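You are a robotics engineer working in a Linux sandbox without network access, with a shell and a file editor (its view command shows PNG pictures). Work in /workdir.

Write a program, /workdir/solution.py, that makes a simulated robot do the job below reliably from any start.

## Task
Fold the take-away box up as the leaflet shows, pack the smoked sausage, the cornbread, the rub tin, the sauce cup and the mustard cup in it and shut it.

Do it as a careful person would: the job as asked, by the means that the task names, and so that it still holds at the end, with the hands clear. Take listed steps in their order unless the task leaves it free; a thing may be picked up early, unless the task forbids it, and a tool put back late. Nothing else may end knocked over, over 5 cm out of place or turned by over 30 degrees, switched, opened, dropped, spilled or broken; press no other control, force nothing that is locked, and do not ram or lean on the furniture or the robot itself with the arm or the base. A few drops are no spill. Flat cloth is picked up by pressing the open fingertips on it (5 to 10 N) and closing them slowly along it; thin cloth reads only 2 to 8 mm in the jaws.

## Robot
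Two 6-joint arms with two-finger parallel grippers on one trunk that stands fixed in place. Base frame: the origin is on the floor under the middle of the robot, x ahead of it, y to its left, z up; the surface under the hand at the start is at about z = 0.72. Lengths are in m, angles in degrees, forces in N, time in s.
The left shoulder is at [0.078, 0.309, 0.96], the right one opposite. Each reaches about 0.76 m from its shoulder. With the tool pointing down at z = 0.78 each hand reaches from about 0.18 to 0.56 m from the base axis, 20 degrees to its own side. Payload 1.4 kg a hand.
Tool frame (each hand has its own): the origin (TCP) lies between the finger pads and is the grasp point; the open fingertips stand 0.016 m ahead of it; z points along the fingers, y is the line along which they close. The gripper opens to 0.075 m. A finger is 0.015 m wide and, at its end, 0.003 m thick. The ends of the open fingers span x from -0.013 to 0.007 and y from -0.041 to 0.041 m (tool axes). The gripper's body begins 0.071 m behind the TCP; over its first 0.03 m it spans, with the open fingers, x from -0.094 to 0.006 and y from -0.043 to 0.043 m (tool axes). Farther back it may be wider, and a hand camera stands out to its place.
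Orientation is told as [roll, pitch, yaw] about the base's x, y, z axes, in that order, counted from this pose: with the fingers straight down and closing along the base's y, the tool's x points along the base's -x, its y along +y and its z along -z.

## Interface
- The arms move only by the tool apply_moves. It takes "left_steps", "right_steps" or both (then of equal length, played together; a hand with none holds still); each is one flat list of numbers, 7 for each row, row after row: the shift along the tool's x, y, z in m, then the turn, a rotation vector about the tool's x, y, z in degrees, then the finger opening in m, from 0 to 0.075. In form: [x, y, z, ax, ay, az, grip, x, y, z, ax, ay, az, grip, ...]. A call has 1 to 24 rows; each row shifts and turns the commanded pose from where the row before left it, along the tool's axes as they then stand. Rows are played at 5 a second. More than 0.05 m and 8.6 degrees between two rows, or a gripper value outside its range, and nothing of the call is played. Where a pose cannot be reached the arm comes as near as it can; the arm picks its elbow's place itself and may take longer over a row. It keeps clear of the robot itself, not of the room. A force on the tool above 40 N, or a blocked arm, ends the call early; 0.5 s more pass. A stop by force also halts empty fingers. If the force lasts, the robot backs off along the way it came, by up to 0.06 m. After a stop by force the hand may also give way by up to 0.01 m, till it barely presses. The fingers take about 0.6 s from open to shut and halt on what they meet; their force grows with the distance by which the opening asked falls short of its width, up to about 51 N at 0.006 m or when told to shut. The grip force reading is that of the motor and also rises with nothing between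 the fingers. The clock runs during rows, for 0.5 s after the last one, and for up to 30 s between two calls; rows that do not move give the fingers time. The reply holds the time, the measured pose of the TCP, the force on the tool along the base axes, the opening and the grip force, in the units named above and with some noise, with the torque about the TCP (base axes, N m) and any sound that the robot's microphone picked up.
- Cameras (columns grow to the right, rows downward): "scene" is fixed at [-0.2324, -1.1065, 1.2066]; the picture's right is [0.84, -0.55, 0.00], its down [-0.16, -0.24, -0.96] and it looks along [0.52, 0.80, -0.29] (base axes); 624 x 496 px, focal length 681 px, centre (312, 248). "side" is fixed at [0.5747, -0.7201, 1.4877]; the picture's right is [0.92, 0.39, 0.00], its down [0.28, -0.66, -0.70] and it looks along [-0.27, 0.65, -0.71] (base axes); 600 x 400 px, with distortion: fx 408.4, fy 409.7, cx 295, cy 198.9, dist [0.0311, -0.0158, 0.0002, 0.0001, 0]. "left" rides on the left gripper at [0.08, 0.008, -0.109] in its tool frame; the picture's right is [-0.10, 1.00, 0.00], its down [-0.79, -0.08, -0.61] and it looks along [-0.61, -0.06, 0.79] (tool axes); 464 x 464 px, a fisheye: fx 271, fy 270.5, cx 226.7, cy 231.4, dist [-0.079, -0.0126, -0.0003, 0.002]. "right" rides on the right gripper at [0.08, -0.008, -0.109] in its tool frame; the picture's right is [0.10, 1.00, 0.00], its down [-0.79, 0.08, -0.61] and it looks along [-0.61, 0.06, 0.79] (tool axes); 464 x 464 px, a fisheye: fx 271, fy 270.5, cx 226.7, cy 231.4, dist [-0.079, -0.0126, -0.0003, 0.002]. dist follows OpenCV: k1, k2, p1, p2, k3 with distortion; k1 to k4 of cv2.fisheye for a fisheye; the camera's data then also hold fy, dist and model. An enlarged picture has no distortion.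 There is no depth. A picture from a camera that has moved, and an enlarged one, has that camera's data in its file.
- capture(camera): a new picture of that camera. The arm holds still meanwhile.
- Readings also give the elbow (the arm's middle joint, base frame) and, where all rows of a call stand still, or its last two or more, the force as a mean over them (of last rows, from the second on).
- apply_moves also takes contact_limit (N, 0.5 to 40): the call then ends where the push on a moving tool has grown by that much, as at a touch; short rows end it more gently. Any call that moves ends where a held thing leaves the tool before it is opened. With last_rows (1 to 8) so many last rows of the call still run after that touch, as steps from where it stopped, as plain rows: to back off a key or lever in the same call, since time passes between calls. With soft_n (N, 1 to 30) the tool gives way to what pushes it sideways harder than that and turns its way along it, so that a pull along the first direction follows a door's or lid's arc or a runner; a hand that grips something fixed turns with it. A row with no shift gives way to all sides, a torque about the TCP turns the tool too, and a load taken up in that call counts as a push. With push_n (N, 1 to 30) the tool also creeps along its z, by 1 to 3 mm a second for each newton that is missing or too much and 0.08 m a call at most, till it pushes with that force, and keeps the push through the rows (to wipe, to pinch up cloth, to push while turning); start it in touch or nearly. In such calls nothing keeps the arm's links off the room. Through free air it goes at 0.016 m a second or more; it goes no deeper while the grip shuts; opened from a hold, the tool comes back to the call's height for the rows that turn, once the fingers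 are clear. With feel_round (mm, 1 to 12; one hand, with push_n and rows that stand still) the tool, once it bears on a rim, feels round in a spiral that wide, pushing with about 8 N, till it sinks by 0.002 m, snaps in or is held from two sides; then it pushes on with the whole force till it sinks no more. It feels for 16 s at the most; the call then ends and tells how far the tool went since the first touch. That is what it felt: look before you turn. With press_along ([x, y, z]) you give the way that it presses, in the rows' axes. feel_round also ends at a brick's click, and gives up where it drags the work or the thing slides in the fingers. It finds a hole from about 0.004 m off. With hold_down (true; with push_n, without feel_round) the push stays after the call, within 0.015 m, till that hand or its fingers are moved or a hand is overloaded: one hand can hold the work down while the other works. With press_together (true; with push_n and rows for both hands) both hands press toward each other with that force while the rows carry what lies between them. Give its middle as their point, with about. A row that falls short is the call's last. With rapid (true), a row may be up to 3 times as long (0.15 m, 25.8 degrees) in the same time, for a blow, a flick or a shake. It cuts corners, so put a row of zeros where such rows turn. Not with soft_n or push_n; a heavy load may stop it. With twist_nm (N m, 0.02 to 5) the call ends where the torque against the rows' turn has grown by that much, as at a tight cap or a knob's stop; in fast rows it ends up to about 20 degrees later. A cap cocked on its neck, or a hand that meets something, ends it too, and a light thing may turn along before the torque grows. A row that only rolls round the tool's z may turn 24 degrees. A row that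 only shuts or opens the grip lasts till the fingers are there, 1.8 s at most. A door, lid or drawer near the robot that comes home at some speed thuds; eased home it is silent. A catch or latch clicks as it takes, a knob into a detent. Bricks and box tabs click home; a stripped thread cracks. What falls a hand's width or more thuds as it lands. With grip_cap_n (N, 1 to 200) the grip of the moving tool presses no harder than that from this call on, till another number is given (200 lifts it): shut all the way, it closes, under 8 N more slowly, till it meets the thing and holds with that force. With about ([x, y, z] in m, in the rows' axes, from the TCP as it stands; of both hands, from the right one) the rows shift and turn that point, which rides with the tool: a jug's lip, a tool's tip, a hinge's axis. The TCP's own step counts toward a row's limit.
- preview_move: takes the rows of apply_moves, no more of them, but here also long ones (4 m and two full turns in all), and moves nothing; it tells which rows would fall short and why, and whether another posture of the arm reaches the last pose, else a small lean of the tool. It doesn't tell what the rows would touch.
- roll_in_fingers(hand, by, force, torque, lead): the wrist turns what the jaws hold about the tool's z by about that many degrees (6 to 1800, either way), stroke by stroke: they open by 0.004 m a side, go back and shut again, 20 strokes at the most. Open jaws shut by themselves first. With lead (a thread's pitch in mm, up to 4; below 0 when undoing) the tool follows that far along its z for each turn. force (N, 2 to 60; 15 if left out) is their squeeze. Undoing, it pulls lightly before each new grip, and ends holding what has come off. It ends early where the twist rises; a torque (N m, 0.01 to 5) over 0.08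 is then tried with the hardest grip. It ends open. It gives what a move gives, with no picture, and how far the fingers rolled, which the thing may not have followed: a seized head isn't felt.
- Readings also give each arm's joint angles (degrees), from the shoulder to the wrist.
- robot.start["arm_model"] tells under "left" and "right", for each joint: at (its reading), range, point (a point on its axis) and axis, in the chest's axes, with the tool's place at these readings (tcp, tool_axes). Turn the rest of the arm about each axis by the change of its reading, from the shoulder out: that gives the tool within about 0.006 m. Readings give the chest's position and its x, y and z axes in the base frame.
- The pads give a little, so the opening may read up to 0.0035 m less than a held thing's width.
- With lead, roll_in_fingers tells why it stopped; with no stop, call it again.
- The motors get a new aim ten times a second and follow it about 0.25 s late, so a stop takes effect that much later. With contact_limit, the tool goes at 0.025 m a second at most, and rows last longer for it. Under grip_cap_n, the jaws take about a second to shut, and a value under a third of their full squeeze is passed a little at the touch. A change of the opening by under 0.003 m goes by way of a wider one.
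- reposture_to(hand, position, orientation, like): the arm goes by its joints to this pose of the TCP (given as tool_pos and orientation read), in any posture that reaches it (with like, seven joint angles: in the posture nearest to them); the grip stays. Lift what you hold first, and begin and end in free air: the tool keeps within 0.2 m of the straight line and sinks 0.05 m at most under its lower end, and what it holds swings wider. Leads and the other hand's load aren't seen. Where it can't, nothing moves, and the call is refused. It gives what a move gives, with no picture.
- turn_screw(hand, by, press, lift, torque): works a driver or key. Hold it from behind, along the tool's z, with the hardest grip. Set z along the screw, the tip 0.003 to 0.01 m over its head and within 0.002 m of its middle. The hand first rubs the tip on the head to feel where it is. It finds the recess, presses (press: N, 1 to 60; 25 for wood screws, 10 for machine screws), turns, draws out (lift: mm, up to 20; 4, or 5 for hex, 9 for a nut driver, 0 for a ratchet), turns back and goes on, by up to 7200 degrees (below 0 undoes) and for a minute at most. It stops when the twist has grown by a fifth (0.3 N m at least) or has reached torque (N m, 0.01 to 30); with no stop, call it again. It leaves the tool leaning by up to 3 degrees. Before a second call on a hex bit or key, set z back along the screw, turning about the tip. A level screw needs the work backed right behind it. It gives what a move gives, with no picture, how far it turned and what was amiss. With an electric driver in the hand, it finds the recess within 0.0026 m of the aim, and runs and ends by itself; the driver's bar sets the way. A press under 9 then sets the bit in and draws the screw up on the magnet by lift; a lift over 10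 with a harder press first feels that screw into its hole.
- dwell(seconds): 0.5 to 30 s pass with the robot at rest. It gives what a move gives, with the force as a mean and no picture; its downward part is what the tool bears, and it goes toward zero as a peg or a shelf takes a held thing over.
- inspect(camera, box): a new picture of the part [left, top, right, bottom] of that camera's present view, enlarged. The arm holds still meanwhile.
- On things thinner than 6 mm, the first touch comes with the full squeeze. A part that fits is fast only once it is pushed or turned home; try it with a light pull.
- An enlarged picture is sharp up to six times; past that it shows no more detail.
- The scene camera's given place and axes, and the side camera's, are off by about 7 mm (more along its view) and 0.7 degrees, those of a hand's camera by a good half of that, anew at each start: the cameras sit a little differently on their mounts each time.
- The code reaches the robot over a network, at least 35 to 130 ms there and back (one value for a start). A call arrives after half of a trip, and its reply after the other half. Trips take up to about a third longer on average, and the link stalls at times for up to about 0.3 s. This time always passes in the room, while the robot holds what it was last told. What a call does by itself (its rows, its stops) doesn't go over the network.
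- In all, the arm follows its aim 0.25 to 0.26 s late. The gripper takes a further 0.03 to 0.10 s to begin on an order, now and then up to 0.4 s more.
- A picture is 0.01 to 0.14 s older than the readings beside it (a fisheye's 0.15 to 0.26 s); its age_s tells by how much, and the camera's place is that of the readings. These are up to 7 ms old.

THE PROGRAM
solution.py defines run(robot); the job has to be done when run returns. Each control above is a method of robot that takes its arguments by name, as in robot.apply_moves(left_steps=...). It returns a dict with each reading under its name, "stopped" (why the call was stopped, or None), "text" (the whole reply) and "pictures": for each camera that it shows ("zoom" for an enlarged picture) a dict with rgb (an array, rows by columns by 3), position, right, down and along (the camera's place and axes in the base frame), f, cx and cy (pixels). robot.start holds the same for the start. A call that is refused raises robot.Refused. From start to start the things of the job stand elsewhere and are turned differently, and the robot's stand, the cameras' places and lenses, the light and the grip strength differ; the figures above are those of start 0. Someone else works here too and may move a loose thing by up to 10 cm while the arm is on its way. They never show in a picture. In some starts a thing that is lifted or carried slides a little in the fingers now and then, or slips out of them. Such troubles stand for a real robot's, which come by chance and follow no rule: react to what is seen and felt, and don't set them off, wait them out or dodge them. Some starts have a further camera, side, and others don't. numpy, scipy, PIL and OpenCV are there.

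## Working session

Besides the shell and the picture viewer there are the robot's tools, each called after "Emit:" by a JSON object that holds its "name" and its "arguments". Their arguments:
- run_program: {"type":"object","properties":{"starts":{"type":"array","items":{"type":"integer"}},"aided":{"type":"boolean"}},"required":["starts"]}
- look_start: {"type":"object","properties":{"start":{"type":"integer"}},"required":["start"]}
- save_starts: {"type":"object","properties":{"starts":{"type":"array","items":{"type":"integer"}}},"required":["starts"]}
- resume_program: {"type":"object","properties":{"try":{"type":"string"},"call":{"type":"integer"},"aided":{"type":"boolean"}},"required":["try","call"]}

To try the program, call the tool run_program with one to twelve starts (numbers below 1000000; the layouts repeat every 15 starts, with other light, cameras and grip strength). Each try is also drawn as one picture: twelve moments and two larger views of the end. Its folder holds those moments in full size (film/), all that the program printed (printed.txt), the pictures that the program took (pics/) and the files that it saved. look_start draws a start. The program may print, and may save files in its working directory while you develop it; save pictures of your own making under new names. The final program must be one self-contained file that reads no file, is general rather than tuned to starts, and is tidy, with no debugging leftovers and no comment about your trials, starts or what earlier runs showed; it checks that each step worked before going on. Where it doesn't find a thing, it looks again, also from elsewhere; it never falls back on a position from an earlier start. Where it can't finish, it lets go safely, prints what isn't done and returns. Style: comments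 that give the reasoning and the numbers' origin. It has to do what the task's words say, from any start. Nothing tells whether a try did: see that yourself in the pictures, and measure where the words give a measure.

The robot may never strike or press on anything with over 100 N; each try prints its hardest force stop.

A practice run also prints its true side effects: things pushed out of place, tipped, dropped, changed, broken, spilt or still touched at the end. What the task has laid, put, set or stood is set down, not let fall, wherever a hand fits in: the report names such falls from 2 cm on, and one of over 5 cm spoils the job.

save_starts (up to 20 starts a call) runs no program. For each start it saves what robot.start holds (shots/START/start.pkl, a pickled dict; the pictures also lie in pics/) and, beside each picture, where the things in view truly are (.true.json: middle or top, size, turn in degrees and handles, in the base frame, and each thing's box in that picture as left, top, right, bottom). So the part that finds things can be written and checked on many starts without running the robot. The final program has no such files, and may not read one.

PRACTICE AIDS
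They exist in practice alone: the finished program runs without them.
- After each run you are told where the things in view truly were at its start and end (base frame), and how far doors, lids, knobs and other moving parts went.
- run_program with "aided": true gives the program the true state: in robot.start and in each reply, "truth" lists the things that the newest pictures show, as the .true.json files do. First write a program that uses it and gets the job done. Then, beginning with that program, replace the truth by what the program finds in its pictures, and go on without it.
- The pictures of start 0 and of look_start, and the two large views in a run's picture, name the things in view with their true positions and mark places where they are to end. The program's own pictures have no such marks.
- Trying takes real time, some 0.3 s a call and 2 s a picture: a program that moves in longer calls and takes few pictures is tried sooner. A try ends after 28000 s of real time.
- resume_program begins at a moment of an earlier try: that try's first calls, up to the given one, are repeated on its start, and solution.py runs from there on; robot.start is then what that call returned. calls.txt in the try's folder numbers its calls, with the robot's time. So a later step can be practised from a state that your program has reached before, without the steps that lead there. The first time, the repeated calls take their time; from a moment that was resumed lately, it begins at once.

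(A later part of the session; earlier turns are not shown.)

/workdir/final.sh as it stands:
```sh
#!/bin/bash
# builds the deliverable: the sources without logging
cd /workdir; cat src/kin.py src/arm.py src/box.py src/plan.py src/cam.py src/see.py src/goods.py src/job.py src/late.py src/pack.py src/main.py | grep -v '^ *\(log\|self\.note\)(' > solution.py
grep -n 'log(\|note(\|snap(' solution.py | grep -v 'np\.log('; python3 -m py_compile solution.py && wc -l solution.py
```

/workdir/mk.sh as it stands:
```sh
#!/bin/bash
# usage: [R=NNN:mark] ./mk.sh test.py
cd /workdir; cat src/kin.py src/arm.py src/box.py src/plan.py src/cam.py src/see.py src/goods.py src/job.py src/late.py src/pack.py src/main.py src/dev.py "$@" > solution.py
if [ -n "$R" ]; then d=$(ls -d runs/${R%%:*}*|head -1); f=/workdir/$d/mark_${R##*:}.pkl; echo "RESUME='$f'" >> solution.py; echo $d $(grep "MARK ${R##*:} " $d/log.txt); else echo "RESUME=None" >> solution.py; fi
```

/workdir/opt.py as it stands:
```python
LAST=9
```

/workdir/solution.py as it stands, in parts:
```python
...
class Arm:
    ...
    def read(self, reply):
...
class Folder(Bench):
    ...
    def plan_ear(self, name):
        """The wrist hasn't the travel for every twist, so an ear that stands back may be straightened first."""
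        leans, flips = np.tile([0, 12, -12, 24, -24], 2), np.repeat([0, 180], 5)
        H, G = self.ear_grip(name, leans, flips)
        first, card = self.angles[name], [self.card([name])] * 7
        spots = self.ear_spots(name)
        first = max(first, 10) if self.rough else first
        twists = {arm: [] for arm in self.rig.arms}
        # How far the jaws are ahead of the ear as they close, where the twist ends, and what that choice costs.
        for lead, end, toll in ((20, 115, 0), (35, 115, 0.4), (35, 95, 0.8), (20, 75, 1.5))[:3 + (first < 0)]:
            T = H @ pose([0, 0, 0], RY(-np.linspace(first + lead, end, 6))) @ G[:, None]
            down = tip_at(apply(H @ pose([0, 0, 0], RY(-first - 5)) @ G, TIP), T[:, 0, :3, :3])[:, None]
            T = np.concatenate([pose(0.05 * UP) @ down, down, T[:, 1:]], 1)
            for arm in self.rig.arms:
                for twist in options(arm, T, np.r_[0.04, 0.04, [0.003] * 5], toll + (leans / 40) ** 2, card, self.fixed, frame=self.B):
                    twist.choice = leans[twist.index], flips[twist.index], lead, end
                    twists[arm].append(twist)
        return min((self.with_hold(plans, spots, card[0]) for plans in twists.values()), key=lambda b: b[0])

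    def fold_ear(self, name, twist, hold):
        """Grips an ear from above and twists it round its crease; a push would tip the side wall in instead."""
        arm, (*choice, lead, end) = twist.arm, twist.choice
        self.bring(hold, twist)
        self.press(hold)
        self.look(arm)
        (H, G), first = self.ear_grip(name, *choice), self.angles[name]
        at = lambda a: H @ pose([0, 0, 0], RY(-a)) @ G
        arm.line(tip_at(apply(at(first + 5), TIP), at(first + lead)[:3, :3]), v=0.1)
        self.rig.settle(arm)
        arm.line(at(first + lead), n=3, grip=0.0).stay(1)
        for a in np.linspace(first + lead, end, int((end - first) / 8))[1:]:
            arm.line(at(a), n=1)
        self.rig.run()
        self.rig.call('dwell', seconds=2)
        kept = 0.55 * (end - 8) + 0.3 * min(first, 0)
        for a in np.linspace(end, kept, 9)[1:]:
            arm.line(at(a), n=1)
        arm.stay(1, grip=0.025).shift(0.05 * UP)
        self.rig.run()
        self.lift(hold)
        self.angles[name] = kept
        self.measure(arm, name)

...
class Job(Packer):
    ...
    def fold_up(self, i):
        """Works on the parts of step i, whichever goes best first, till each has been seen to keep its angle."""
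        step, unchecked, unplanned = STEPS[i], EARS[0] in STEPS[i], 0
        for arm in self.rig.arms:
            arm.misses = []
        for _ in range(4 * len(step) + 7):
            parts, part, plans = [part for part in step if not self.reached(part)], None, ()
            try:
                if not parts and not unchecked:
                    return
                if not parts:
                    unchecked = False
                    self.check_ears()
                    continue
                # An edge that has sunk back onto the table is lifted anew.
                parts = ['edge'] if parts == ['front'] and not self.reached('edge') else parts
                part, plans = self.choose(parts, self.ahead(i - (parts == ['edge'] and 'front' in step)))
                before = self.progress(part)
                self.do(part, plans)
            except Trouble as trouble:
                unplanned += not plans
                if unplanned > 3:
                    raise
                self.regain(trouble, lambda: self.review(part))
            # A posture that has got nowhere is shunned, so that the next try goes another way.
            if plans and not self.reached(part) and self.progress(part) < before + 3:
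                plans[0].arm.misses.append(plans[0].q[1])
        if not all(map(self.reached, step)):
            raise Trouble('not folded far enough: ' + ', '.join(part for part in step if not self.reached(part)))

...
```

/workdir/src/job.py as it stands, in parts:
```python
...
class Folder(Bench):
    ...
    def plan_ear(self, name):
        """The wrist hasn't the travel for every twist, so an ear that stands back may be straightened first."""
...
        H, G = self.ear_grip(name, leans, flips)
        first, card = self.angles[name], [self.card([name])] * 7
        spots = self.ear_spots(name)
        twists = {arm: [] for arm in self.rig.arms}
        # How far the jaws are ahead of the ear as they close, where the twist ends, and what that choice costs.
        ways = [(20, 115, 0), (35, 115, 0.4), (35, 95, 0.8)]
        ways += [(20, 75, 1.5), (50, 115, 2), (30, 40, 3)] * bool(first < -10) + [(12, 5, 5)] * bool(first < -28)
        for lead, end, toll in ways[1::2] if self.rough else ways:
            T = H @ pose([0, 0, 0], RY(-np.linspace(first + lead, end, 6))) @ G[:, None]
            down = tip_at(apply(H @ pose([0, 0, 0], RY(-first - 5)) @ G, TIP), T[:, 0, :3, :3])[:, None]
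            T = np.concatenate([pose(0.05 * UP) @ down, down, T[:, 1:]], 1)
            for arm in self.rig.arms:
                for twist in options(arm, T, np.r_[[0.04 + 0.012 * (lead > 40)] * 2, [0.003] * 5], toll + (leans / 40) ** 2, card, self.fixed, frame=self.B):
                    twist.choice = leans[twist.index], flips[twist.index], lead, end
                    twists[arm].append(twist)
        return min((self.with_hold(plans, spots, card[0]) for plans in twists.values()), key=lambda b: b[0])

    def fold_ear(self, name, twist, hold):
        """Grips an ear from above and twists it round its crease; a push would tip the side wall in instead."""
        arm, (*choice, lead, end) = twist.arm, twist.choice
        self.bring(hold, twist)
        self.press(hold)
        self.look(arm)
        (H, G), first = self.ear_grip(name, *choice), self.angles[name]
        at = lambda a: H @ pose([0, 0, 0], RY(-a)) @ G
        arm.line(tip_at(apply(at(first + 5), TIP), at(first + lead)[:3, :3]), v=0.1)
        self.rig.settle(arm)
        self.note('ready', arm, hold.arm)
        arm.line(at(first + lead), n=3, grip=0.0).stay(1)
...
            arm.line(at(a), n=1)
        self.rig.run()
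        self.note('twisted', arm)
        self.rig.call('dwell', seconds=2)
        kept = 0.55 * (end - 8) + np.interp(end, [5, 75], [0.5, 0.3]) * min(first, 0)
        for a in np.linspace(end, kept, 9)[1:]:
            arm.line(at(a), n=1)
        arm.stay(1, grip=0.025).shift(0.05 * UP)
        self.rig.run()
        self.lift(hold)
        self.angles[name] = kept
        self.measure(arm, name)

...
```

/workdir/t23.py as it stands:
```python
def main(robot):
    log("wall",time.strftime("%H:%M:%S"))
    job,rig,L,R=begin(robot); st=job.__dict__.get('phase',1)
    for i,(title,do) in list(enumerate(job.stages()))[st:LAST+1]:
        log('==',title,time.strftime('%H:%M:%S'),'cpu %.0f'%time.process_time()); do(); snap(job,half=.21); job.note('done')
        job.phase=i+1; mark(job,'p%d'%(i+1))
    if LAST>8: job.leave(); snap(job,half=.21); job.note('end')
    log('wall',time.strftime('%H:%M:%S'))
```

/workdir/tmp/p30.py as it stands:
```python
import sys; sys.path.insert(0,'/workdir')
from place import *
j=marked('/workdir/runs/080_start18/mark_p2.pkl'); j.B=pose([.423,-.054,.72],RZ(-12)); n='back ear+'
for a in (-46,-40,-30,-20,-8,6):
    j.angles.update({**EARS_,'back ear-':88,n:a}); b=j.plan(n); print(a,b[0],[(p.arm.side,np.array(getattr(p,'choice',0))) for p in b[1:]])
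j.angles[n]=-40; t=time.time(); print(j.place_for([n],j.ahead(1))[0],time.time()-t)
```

```bash
cd /workdir; python3 - <<'E'
def sub(f,a,b):
    f='src/'+f+'.py'; s=open(f).read(); assert a in s,(f,a); open(f,'w').write(s.replace(a,b,1))
sub('job',"[(20, 75, 1.5), (50, 115, 2), (30, 40, 3)] * bool(first < -10) + [(12, 5, 5)] * bool(first < -28)","[(20, 75, 1.5), (50, 115, 3.5), (30, 40, 4)] * bool(first < -10)")
sub('job',"np.interp(end, [5, 75], [0.5, 0.3]) * min(first, 0)","0.3 * min(first, 0)")
sub('job',"toll + (leans / 40) ** 2, card, self.fixed, frame=self.B):","toll + steep, card, self.fixed, frame=self.B):")
sub('job',"        twists = {arm: [] for arm in self.rig.arms}\n","        twists, steep = {arm: [] for arm in self.rig.arms}, (leans / 40) ** 2 + 1.5 * (np.abs(leans) > 30)\n")
sub('main',"unplanned > 3","unplanned > 5")
E
./mk.sh t23.py opt.py; python3 tmp/p30.py | tail -4; ./final.sh; cp solution.py /tmp/final_2.py; diff /tmp/final_1.py solution.py
```

```text
-20 3.6698679443803943 [('left', array([ 36,   0,  35, 115])), ('right', array(0))]
-8 2.964466057733452 [('left', array([ 36,   0,  35, 115])), ('right', array(0))]
6 0.9838878295858775 [('left', array([ 24,   0,  35, 115])), ('right', array(0))]
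2.089001653754843 14.666525602340698
2527 solution.py
1625c1625
<         leans, flips = np.tile([0, 12, -12, 24, -24], 2), np.repeat([0, 180], 5)
---
>         leans, flips = np.tile([0, 12, -12, 24, -24, 36, -36, 46, -46], 2), np.repeat([0, 180], 9)
1629,1630c1629
<         first = max(first, 10) if self.rough else first
<         twists = {arm: [] for arm in self.rig.arms}
---
>         twists, steep = {arm: [] for arm in self.rig.arms}, (leans / 40) ** 2 + 1.5 * (np.abs(leans) > 30)
1632c1631,1633
<         for lead, end, toll in ((20, 115, 0), (35, 115, 0.4), (35, 95, 0.8), (20, 75, 1.5))[:3 + (first < 0)]:
---
>         ways = [(20, 115, 0), (35, 115, 0.4), (35, 95, 0.8)]
>         ways += [(20, 75, 1.5), (50, 115, 3.5), (30, 40, 4)] * bool(first < -10)
>         for lead, end, toll in ways[1::2] if self.rough else ways:
1637c1638
<                 for twist in options(arm, T, np.r_[0.04, 0.04, [0.003] * 5], toll + (leans / 40) ** 2, card, self.fixed, frame=self.B):
---
>                 for twist in options(arm, T, np.r_[[0.04 + 0.012 * (lead > 40)] * 2, [0.003] * 5], toll + steep, card, self.fixed, frame=self.B):
1653c1654
<         for a in np.linspace(first + lead, end, int((end - first) / 8))[1:]:
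---
>         for a in np.linspace(first + lead, end, int((end - first) / 8) + 1)[1:]:
2485c2486
<                 if unplanned > 3:
---
>                 if unplanned > 5:
```

Emit:
{"name": "run_program", "arguments": {"starts": [38,39,43,48]}}

```text
start 38: the program ran to its end; ended at 1937 s after 975 calls; force stops 1, the hardest at 40 N; side effects: none; picture: runs/086_start38/film.png
truly, at the start (base frame, m): take-away box middle [0.479, 0.031, 0.721], turned -174.0 degrees; smoked sausage middle [0.518, 0.46, 0.739], turned 69.0 degrees; take-away box inside top [0.48, 0.029, 0.723], turned -174.0 degrees; cornbread middle [0.476, 0.348, 0.741], turned -21.0 degrees; rub tin middle [0.554, -0.443, 0.739], turned -91.0 degrees; sauce cup middle [0.384, -0.441, 0.742], turned -91.0 degrees; mustard cup middle [0.469, -0.442, 0.742], turned -91.0 degrees; take-away box right front ear middle [0.34, 0.131, 0.721], turned to -0.0 degrees (shut 90.0, open 0.0); take-away box front wall middle [0.467, 0.146, 0.721], turned to -0.0 degrees (shut 90.0, open 0.0); take-away box wall top middle [0.464, 0.175, 0.721], turned to -0.0 degrees (shut 90.0, open 0.0); take-away box inner wall middle [0.461, 0.205, 0.721], turned to -0.0 degrees (shut 90.0, open 0.0); take-away box right side middle [0.352, 0.017, 0.721], turned to 0.0 degrees (shut 90.0, open 0.0); take-away box right lid wing middle [0.387, -0.21, 0.721], turned to 0.0 degrees (shut 90.0, open 0.0); take-away box right back ear middle [0.364, -0.097, 0.721], turned to 0.0 degrees (shut 90.0, open 0.0); take-away box lid middle [0.503, -0.194, 0.721], turned to 0.0 degrees (shut 90.0, open 0.0); take-away box left front ear middle [0.595, 0.158, 0.721], turned to -0.0 degrees (shut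 90.0, open 0.0)
truly, at the end (base frame, m): take-away box middle [0.482, 0.034, 0.721], turned -160.0 degrees; smoked sausage middle [0.504, -0.022, 0.734], turned 20.0 degrees; take-away box inside top [0.483, 0.032, 0.723], turned -160.0 degrees; cornbread middle [0.433, 0.059, 0.736], turned -68.0 degrees; rub tin middle [0.453, 0.007, 0.734], turned 9.0 degrees; sauce cup middle [0.506, 0.084, 0.737], turned -70.0 degrees; mustard cup middle [0.526, 0.039, 0.737], turned -40.0 degrees; sauce board middle [0.469, -0.442, 0.724], turned -91.0 degrees; serving board middle [0.502, 0.418, 0.725], turned -21.0 degrees; take-away box wall top middle [0.452, 0.114, 0.775], turned to 82.1 degrees (shut 90.0, open 0.0); take-away box right front ear middle [0.384, 0.089, 0.748], turned to 89.6 degrees (shut 90.0, open 0.0); take-away box front wall middle [0.451, 0.118, 0.748], turned to 89.5 degrees (shut 90.0, open 0.0); take-away box inner wall middle [0.454, 0.111, 0.749], turned to 97.1 degrees (shut 90.0, open 0.0); take-away box lid flap middle [0.455, 0.107, 0.751], turned to 87.2 degrees (shut 90.0, open 0.0); take-away box left front ear middle [0.52, 0.139, 0.748], turned to 89.6 degrees (shut 90.0, open 0.0); take-away box right back ear middle [0.443, -0.071, 0.748], turned to 91.7 degrees (shut 90.0, open 0.0)
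truly, parts that move: take-away box right front ear turns from 90 (shut) to 0 (open) degrees: -0 at the start, -78.8 to 158.9 on the way, 89.6 at the end; take-away box front wall turns from 90 (shut) to 0 (open) degrees: -0 at the start, -0.5 to 90.6 on the way, 89.5 at the end; take-away box wall top turns from 90 (shut) to 0 (open) degrees: -0 at the start, -0.1 to 98.4 on the way, 82.1 at the end; take-away box inner wall turns from 90 (shut) to 0 (open) degrees: -0 at the start, -1.6 to 109.6 on the way, 97.1 at the end; take-away box right side turns from 90 (shut) to 0 (open) degrees: 0 at the start, 0 to 161.1 on the way, 89.6 at the end; take-away box right lid wing turns from 90 (shut) to 0 (open) degrees: 0 at the start, 0 to 171 on the way, 99.5 at the end; take-away box right back ear turns from 90 (shut) to 0 (open) degrees: 0 at the start, -78.7 to 161.7 on the way, 91.7 at the end; take-away box lid turns from 90 (shut) to 0 (open) degrees: 0 at the start, -0.8 to 92.6 on the way, 92.6 at the end
Done: finding the blank
Trying again: a move was stopped: stopped in row 9 (left hand): the force on the tool passed its limit at 40 N (the readings
Done: folding the sides up
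Done: folding the ears in
Done: lifting the inner wall
Done: locking the front wall
Done: creasing the flap
Done: creasing the wings
Done: raising the back wall
Done: packing the goods
Done: shutting the lid

start 39: the program ran to its end; ended at 1755 s after 892 calls; force stops 3, the hardest at 40 N; side effects: none; picture: runs/086_start39/film.png
truly, at the start (base frame, m): take-away box middle [0.44, 0.123, 0.721], turned 175.0 degrees; smoked sausage middle [0.539, 0.421, 0.739], turned -49.0 degrees; take-away box inside top [0.44, 0.122, 0.723], turned 175.0 degrees; cornbread middle [0.46, 0.512, 0.741], turned -139.0 degrees; rub tin middle [0.431, -0.297, 0.739], turned 87.0 degrees; sauce cup middle [0.601, -0.305, 0.742], turned 87.0 degrees; mustard cup middle [0.516, -0.301, 0.742], turned 87.0 degrees; take-away box right lid wing middle [0.302, -0.095, 0.721], turned to 0.0 degrees (shut 90.0, open 0.0); take-away box right side middle [0.312, 0.135, 0.721], turned to -0.0 degrees (shut 90.0, open 0.0); take-away box lid middle [0.42, -0.102, 0.721], turned to 0.0 degrees (shut 90.0, open 0.0); take-away box lid flap middle [0.41, -0.207, 0.721], turned to 0.0 degrees (shut 90.0, open 0.0); take-away box right back ear middle [0.302, 0.02, 0.721], turned to 0.0 degrees (shut 90.0, open 0.0); take-away box right front ear middle [0.323, 0.25, 0.721], turned to -0.0 degrees (shut 90.0, open 0.0); take-away box back wall middle [0.429, 0.008, 0.721], turned to -0.0 degrees (shut 90.0, open 0.0); take-away box front wall middle [0.45, 0.239, 0.721], turned to -0.0 degrees (shut 90.0, open 0.0); take-away box wall top middle [0.453, 0.269, 0.721], turned to -0.0 degrees (shut 90.0, open 0.0)
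truly, at the end (base frame, m): take-away box middle [0.458, 0.136, 0.721], turned -145.0 degrees; smoked sausage middle [0.49, 0.085, 0.734], turned 35.0 degrees; take-away box inside top [0.459, 0.135, 0.723], turned -145.0 degrees; cornbread middle [0.405, 0.148, 0.736], turned -147.0 degrees; rub tin middle [0.438, 0.109, 0.734], turned 74.0 degrees; sauce cup middle [0.467, 0.192, 0.737], turned -163.0 degrees; mustard cup middle [0.491, 0.155, 0.737], turned 103.0 degrees; take-away box wall top middle [0.408, 0.206, 0.775], turned to 80.5 degrees (shut 90.0, open 0.0); take-away box front wall middle [0.407, 0.209, 0.748], turned to 89.6 degrees (shut 90.0, open 0.0); take-away box inner wall middle [0.411, 0.203, 0.75], turned to 98.6 degrees (shut 90.0, open 0.0); take-away box lid flap middle [0.413, 0.2, 0.75], turned to 86.7 degrees (shut 90.0, open 0.0); take-away box right front ear middle [0.35, 0.165, 0.747], turned to 89.6 degrees (shut 90.0, open 0.0); take-away box left front ear middle [0.468, 0.248, 0.748], turned to 89.6 degrees (shut 90.0, open 0.0); sauce board middle [0.516, -0.301, 0.724], turned 87.0 degrees; serving board middle [0.51, 0.456, 0.725], turned -139.0 degrees; take-away box lid middle [0.462, 0.13, 0.773], turned to 93.1 degrees (shut 90.0, open 0.0)
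truly, parts that move: take-away box right lid wing turns from 90 (shut) to 0 (open) degrees: 0 at the start, 0 to 168.9 on the way, 97.8 at the end; take-away box right side turns from 90 (shut) to 0 (open) degrees: -0 at the start, -0 to 159.4 on the way, 91.3 at the end; take-away box lid turns from 90 (shut) to 0 (open) degrees: 0 at the start, -1 to 93.1 on the way, 93.1 at the end; take-away box lid flap turns from 90 (shut) to 0 (open) degrees: 0 at the start, 0 to 125.1 on the way, 86.7 at the end; take-away box right back ear turns from 90 (shut) to 0 (open) degrees: 0 at the start, -66.6 to 164.8 on the way, 95.1 at the end; take-away box right front ear turns from 90 (shut) to 0 (open) degrees: -0 at the start, -73.3 to 154.8 on the way, 89.6 at the end; take-away box back wall turns from 90 (shut) to 0 (open) degrees: -0 at the start, -1.6 to 31.1 on the way, 31.1 at the end; take-away box front wall turns from 90 (shut) to 0 (open) degrees: -0 at the start, -1.6 to 90.5 on the way, 89.6 at the end
Done: finding the blank
Trying again: a move was stopped: stopped in row 2 (left hand): the force on the tool passed its limit at 40 N (the readings
Trying again: a move was stopped: stopped in row 9 (left hand): the force on the tool passed its limit at 40 N (the readings
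Trying again: a move was stopped: stopped in row 12 (left hand): the force on the tool passed its limit at 40 N (the reading
Done: folding the sides up
Done: folding the ears in
Done: lifting the inner wall
Done: locking the front wall
Done: creasing the flap
Done: creasing the wings
Done: raising the back wall
Done: packing the goods
Done: shutting the lid

start 43: the program ran to its end; ended at 1888 s after 822 calls; force stops 2, the hardest at 40 N; side effects: sampler on the floor; picture: runs/086_start43/film.png
truly, at the start (base frame, m): take-away box middle [0.378, 0.385, 0.721], turned -145.0 degrees; smoked sausage middle [0.148, 0.612, 0.739], turned -142.0 degrees; take-away box inside top [0.379, 0.384, 0.723], turned -145.0 degrees; cornbread middle [0.242, 0.687, 0.741], turned 128.0 degrees; rub tin middle [0.752, 0.166, 0.739], turned -40.0 degrees; sauce cup middle [0.642, 0.037, 0.742], turned -40.0 degrees; mustard cup middle [0.697, 0.102, 0.742], turned -40.0 degrees; take-away box right side middle [0.274, 0.311, 0.721], turned to 0.0 degrees (shut 90.0, open 0.0); take-away box right front ear middle [0.207, 0.405, 0.721], turned to -0.0 degrees (shut 90.0, open 0.0); take-away box right back ear middle [0.341, 0.217, 0.721], turned to 0.0 degrees (shut 90.0, open 0.0); take-away box front wall middle [0.311, 0.48, 0.721], turned to -0.0 degrees (shut 90.0, open 0.0); take-away box wall top middle [0.294, 0.504, 0.721], turned to -0.0 degrees (shut 90.0, open 0.0); take-away box inner wall middle [0.277, 0.528, 0.721], turned to -0.0 degrees (shut 90.0, open 0.0); take-away box back wall middle [0.445, 0.291, 0.721], turned to -0.0 degrees (shut 90.0, open 0.0); take-away box right lid wing middle [0.416, 0.13, 0.721], turned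 to 0.0 degrees (shut 90.0, open 0.0); take-away box left side middle [0.483, 0.46, 0.721], turned to 0.0 degrees (shut 90.0, open 0.0)
truly, at the end (base frame, m): take-away box middle [0.492, -0.125, 0.002], turned 14.0 degrees; smoked sausage middle [0.148, 0.612, 0.739], turned -142.0 degrees; take-away box inside top [0.492, -0.124, 0.003], turned 14.0 degrees; cornbread middle [0.242, 0.687, 0.741], turned 128.0 degrees; rub tin middle [0.752, 0.166, 0.739], turned -40.0 degrees; sauce cup middle [0.642, 0.037, 0.742], turned -40.0 degrees; mustard cup middle [0.697, 0.102, 0.742], turned -40.0 degrees; serving board middle [0.183, 0.64, 0.725], turned 128.0 degrees; leaflet middle [0.586, 0.594, 0.853], turned -52.0 degrees
truly, parts that move: take-away box right side turns from 90 (shut) to 0 (open) degrees: 0 at the start, 0 to 157.6 on the way, 79.9 at the end; take-away box right front ear turns from 90 (shut) to 0 (open) degrees: -0 at the start, -67.5 to 155.7 on the way, 56.5 at the end; take-away box right back ear turns from 90 (shut) to 0 (open) degrees: 0 at the start, -60.9 to 160.3 on the way, 90.1 at the end; take-away box front wall turns from 90 (shut) to 0 (open) degrees: -0 at the start, -3.2 to 0.5 on the way, 0.1 at the end; take-away box wall top turns from 90 (shut) to 0 (open) degrees: -0 at the start, -0.1 to 1 on the way, 0.5 at the end; take-away box inner wall turns from 90 (shut) to 0 (open) degrees: -0 at the start, -0 to 1.8 on the way, 0.8 at the end; take-away box back wall turns from 90 (shut) to 0 (open) degrees: -0 at the start, -2.3 to 0.5 on the way, -1.9 at the end; take-away box right lid wing turns from 90 (shut) to 0 (open) degrees: 0 at the start, -0.4 to 0.3 on the way, 0.2 at the end
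Done: finding the blank
Trying again: a move was stopped: stopped in row 5 (right hand): the force on the tool passed its limit at 40 N (the reading
Trying again: no way is found to fold the side-
Trying again: no way is found to fold the side-
Trying again: no way is found to fold the side-
Trying again: a move was stopped: stopped in row 9 (left hand): the force on the tool passed its limit at 40 N (the readings
Done: folding the sides up
Trying again: no way is found to fold the back ear-
Trying again: the box is not to be seen
Stopped: the box is not to be seen. Not done: folding the ears in, lifting the inner wall, locking the front wall, creasing the flap, creasing the wings, raising the back wall, packing the goods, shutting the lid.

start 48: the program ran to its end; ended at 1737 s after 867 calls; force stops 1, the hardest at 40 N; side effects: none; picture: runs/086_start48/film.png
truly, at the start (base frame, m): take-away box middle [0.501, -0.132, 0.721], turned 7.0 degrees; smoked sausage middle [0.395, 0.356, 0.739], turned -142.0 degrees; take-away box inside top [0.5, -0.13, 0.723], turned 7.0 degrees; cornbread middle [0.489, 0.43, 0.741], turned 128.0 degrees; rub tin middle [0.57, -0.42, 0.739], turned -87.0 degrees; sauce cup middle [0.4, -0.428, 0.742], turned -87.0 degrees; mustard cup middle [0.485, -0.424, 0.742], turned -87.0 degrees; take-away box left front ear middle [0.387, -0.261, 0.721], turned to -0.0 degrees (shut 90.0, open 0.0); take-away box left side middle [0.373, -0.147, 0.721], turned to 0.0 degrees (shut 90.0, open 0.0); take-away box front wall middle [0.514, -0.247, 0.721], turned to -0.0 degrees (shut 90.0, open 0.0); take-away box wall top middle [0.517, -0.277, 0.721], turned to -0.0 degrees (shut 90.0, open 0.0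); serving board middle [0.43, 0.384, 0.725], turned 128.0 degrees; take-away box inner wall middle [0.521, -0.306, 0.721], turned to 0.0 degrees (shut 90.0, open 0.0); take-away box left back ear middle [0.36, -0.032, 0.721], turned to 0.0 degrees (shut 90.0, open 0.0); sauce board middle [0.485, -0.424, 0.724], turned -87.0 degrees; take-away box back wall middle [0.487, -0.017, 0.721], turned to -0.0 degrees (shut 90.0, open 0.0)
truly, at the end (base frame, m): take-away box middle [0.414, -0.097, 0.721], turned -27.0 degrees; smoked sausage middle [0.44, -0.043, 0.734], turned 153.0 degrees; take-away box inside top [0.415, -0.095, 0.723], turned -27.0 degrees; cornbread middle [0.425, -0.153, 0.736], turned -26.0 degrees; rub tin middle [0.454, -0.1, 0.734], turned -47.0 degrees; sauce cup middle [0.358, -0.115, 0.737], turned -85.0 degrees; mustard cup middle [0.382, -0.067, 0.737], turned -88.0 degrees; serving board middle [0.43, 0.384, 0.725], turned 128.0 degrees; take-away box wall top middle [0.375, -0.173, 0.775], turned to 81.8 degrees (shut 90.0, open 0.0); take-away box front wall middle [0.373, -0.176, 0.748], turned to 89.5 degrees (shut 90.0, open 0.0); take-away box inner wall middle [0.376, -0.17, 0.749], turned to 97.4 degrees (shut 90.0, open 0.0); take-away box right front ear middle [0.439, -0.206, 0.748], turned to 89.6 degrees (shut 90.0, open 0.0); take-away box lid flap middle [0.378, -0.166, 0.751], turned to 86.9 degrees (shut 90.0, open 0.0); take-away box left front ear middle [0.311, -0.14, 0.748], turned to 89.6 degrees (shut 90.0, open 0.0); sauce board middle [0.485, -0.423, 0.724], turned -87.0 degrees; take-away box lid middle [0.417, -0.091, 0.774], turned to 92.9 degrees (shut 90.0, open 0.0)
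truly, parts that move: take-away box left front ear turns from 90 (shut) to 0 (open) degrees: -0 at the start, -75.9 to 152.5 on the way, 89.6 at the end; take-away box left side turns from 90 (shut) to 0 (open) degrees: 0 at the start, 0 to 160.2 on the way, 90.3 at the end; take-away box front wall turns from 90 (shut) to 0 (open) degrees: -0 at the start, -2.4 to 90.6 on the way, 89.5 at the end; take-away box wall top turns from 90 (shut) to 0 (open) degrees: -0 at the start, -0.7 to 98.4 on the way, 81.8 at the end; take-away box inner wall turns from 90 (shut) to 0 (open) degrees: 0 at the start, -1.5 to 110.9 on the way, 97.4 at the end; take-away box left back ear turns from 90 (shut) to 0 (open) degrees: 0 at the start, -75.8 to 161.6 on the way, 91 at the end; take-away box back wall turns from 90 (shut) to 0 (open) degrees: -0 at the start, -1.5 to 90.5 on the way, 90.5 at the end; take-away box lid flap turns from 90 (shut) to 0 (open) degrees: 0 at the start, 0 to 131.3 on the way, 86.9 at the end
Done: finding the blank
Trying again: a move was stopped: stopped in row 9 (right hand): the force on the tool passed its limit at 40 N (the reading
Done: folding the sides up
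Done: folding the ears in
Done: lifting the inner wall
Done: locking the front wall
Done: creasing the flap
Done: creasing the wings
Done: raising the back wall
Trying again: the hand has missed the cornbread
Done: packing the goods
Done: shutting the lid
```

```bash
cd /workdir; cmp solution.py /tmp/final_2.py && echo same; tail -45 runs/086_start43/calls.txt | tr '\n' ';'
```

```text
same
778 1762.3 s capture;779 1770.1 s apply_moves;780 1771.4 s dwell;781 1771.5 s capture;782 1778.3 s apply_moves;783 1779.0 s reposture_to;784 1779.8 s reposture_to;785 1783.2 s apply_moves;786 1785.3 s apply_moves;787 1787.7 s apply_moves;788 1789.0 s dwell;789 1789.0 s capture;790 1796.8 s apply_moves;791 1801.7 s apply_moves;792 1803.1 s dwell;793 1803.1 s capture;794 1812.0 s apply_moves;795 1813.4 s dwell;796 1813.4 s capture;797 1821.0 s apply_moves;798 1822.3 s dwell;799 1822.3 s capture;800 1829.1 s apply_moves;801 1829.8 s reposture_to;802 1830.6 s reposture_to;803 1832.8 s apply_moves;804 1836.4 s apply_moves;805 1838.7 s apply_moves;806 1840.0 s dwell;807 1840.0 s capture;808 1848.2 s apply_moves;809 1853.4 s apply_moves;810 1854.8 s dwell;811 1854.8 s capture;812 1863.7 s apply_moves;813 1865.0 s dwell;814 1865.1 s capture;815 1872.8 s apply_moves;816 1874.2 s dwell;817 1874.2 s capture;818 1880.9 s apply_moves;819 1881.7 s reposture_to;820 1882.5 s reposture_to;821 1884.6 s apply_moves;822 1888.0 s apply_moves;
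```

View /workdir/runs/086_start43/film.png

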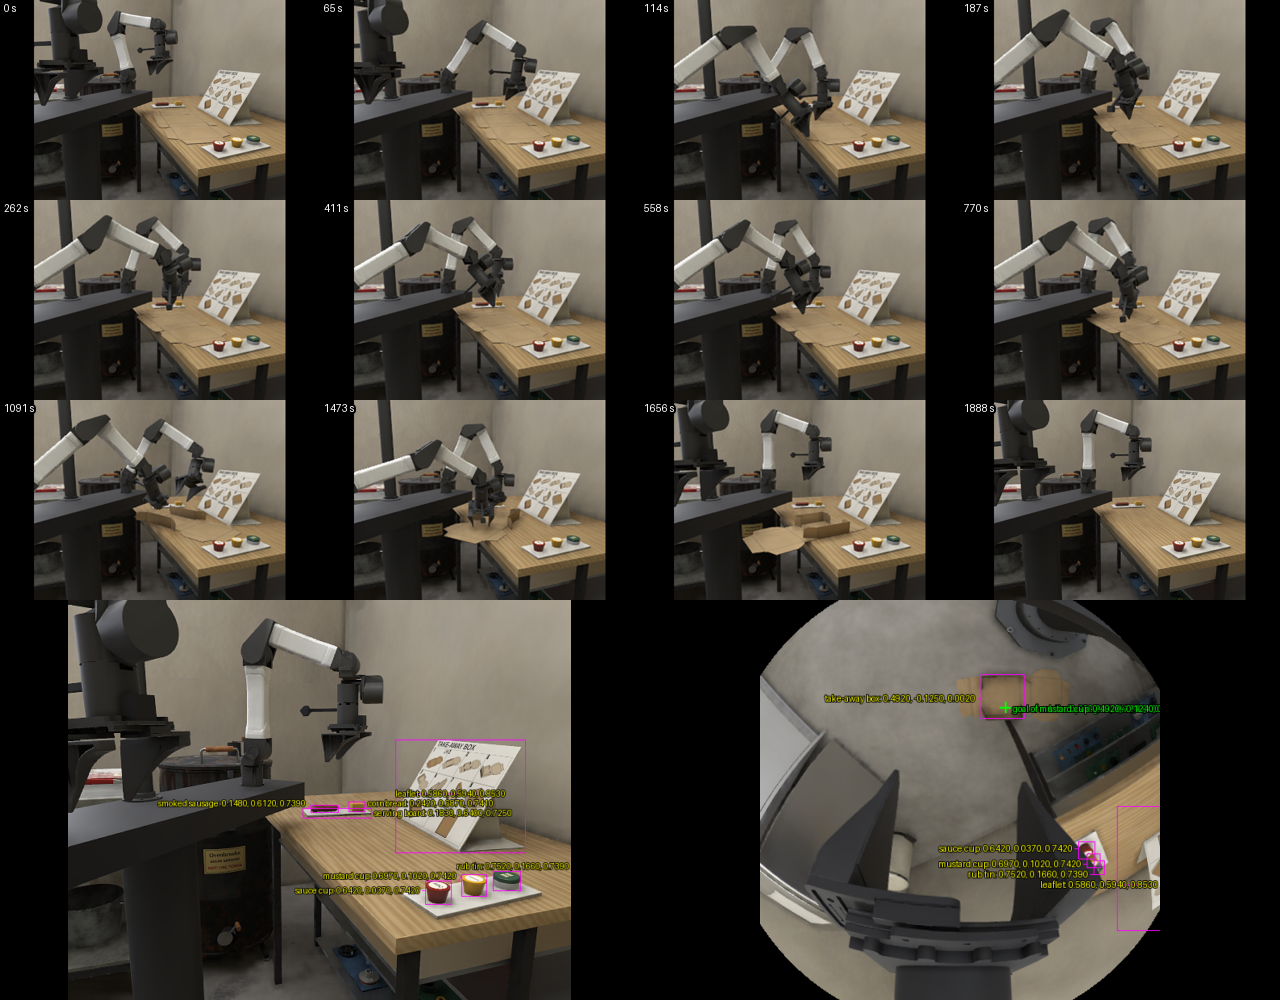

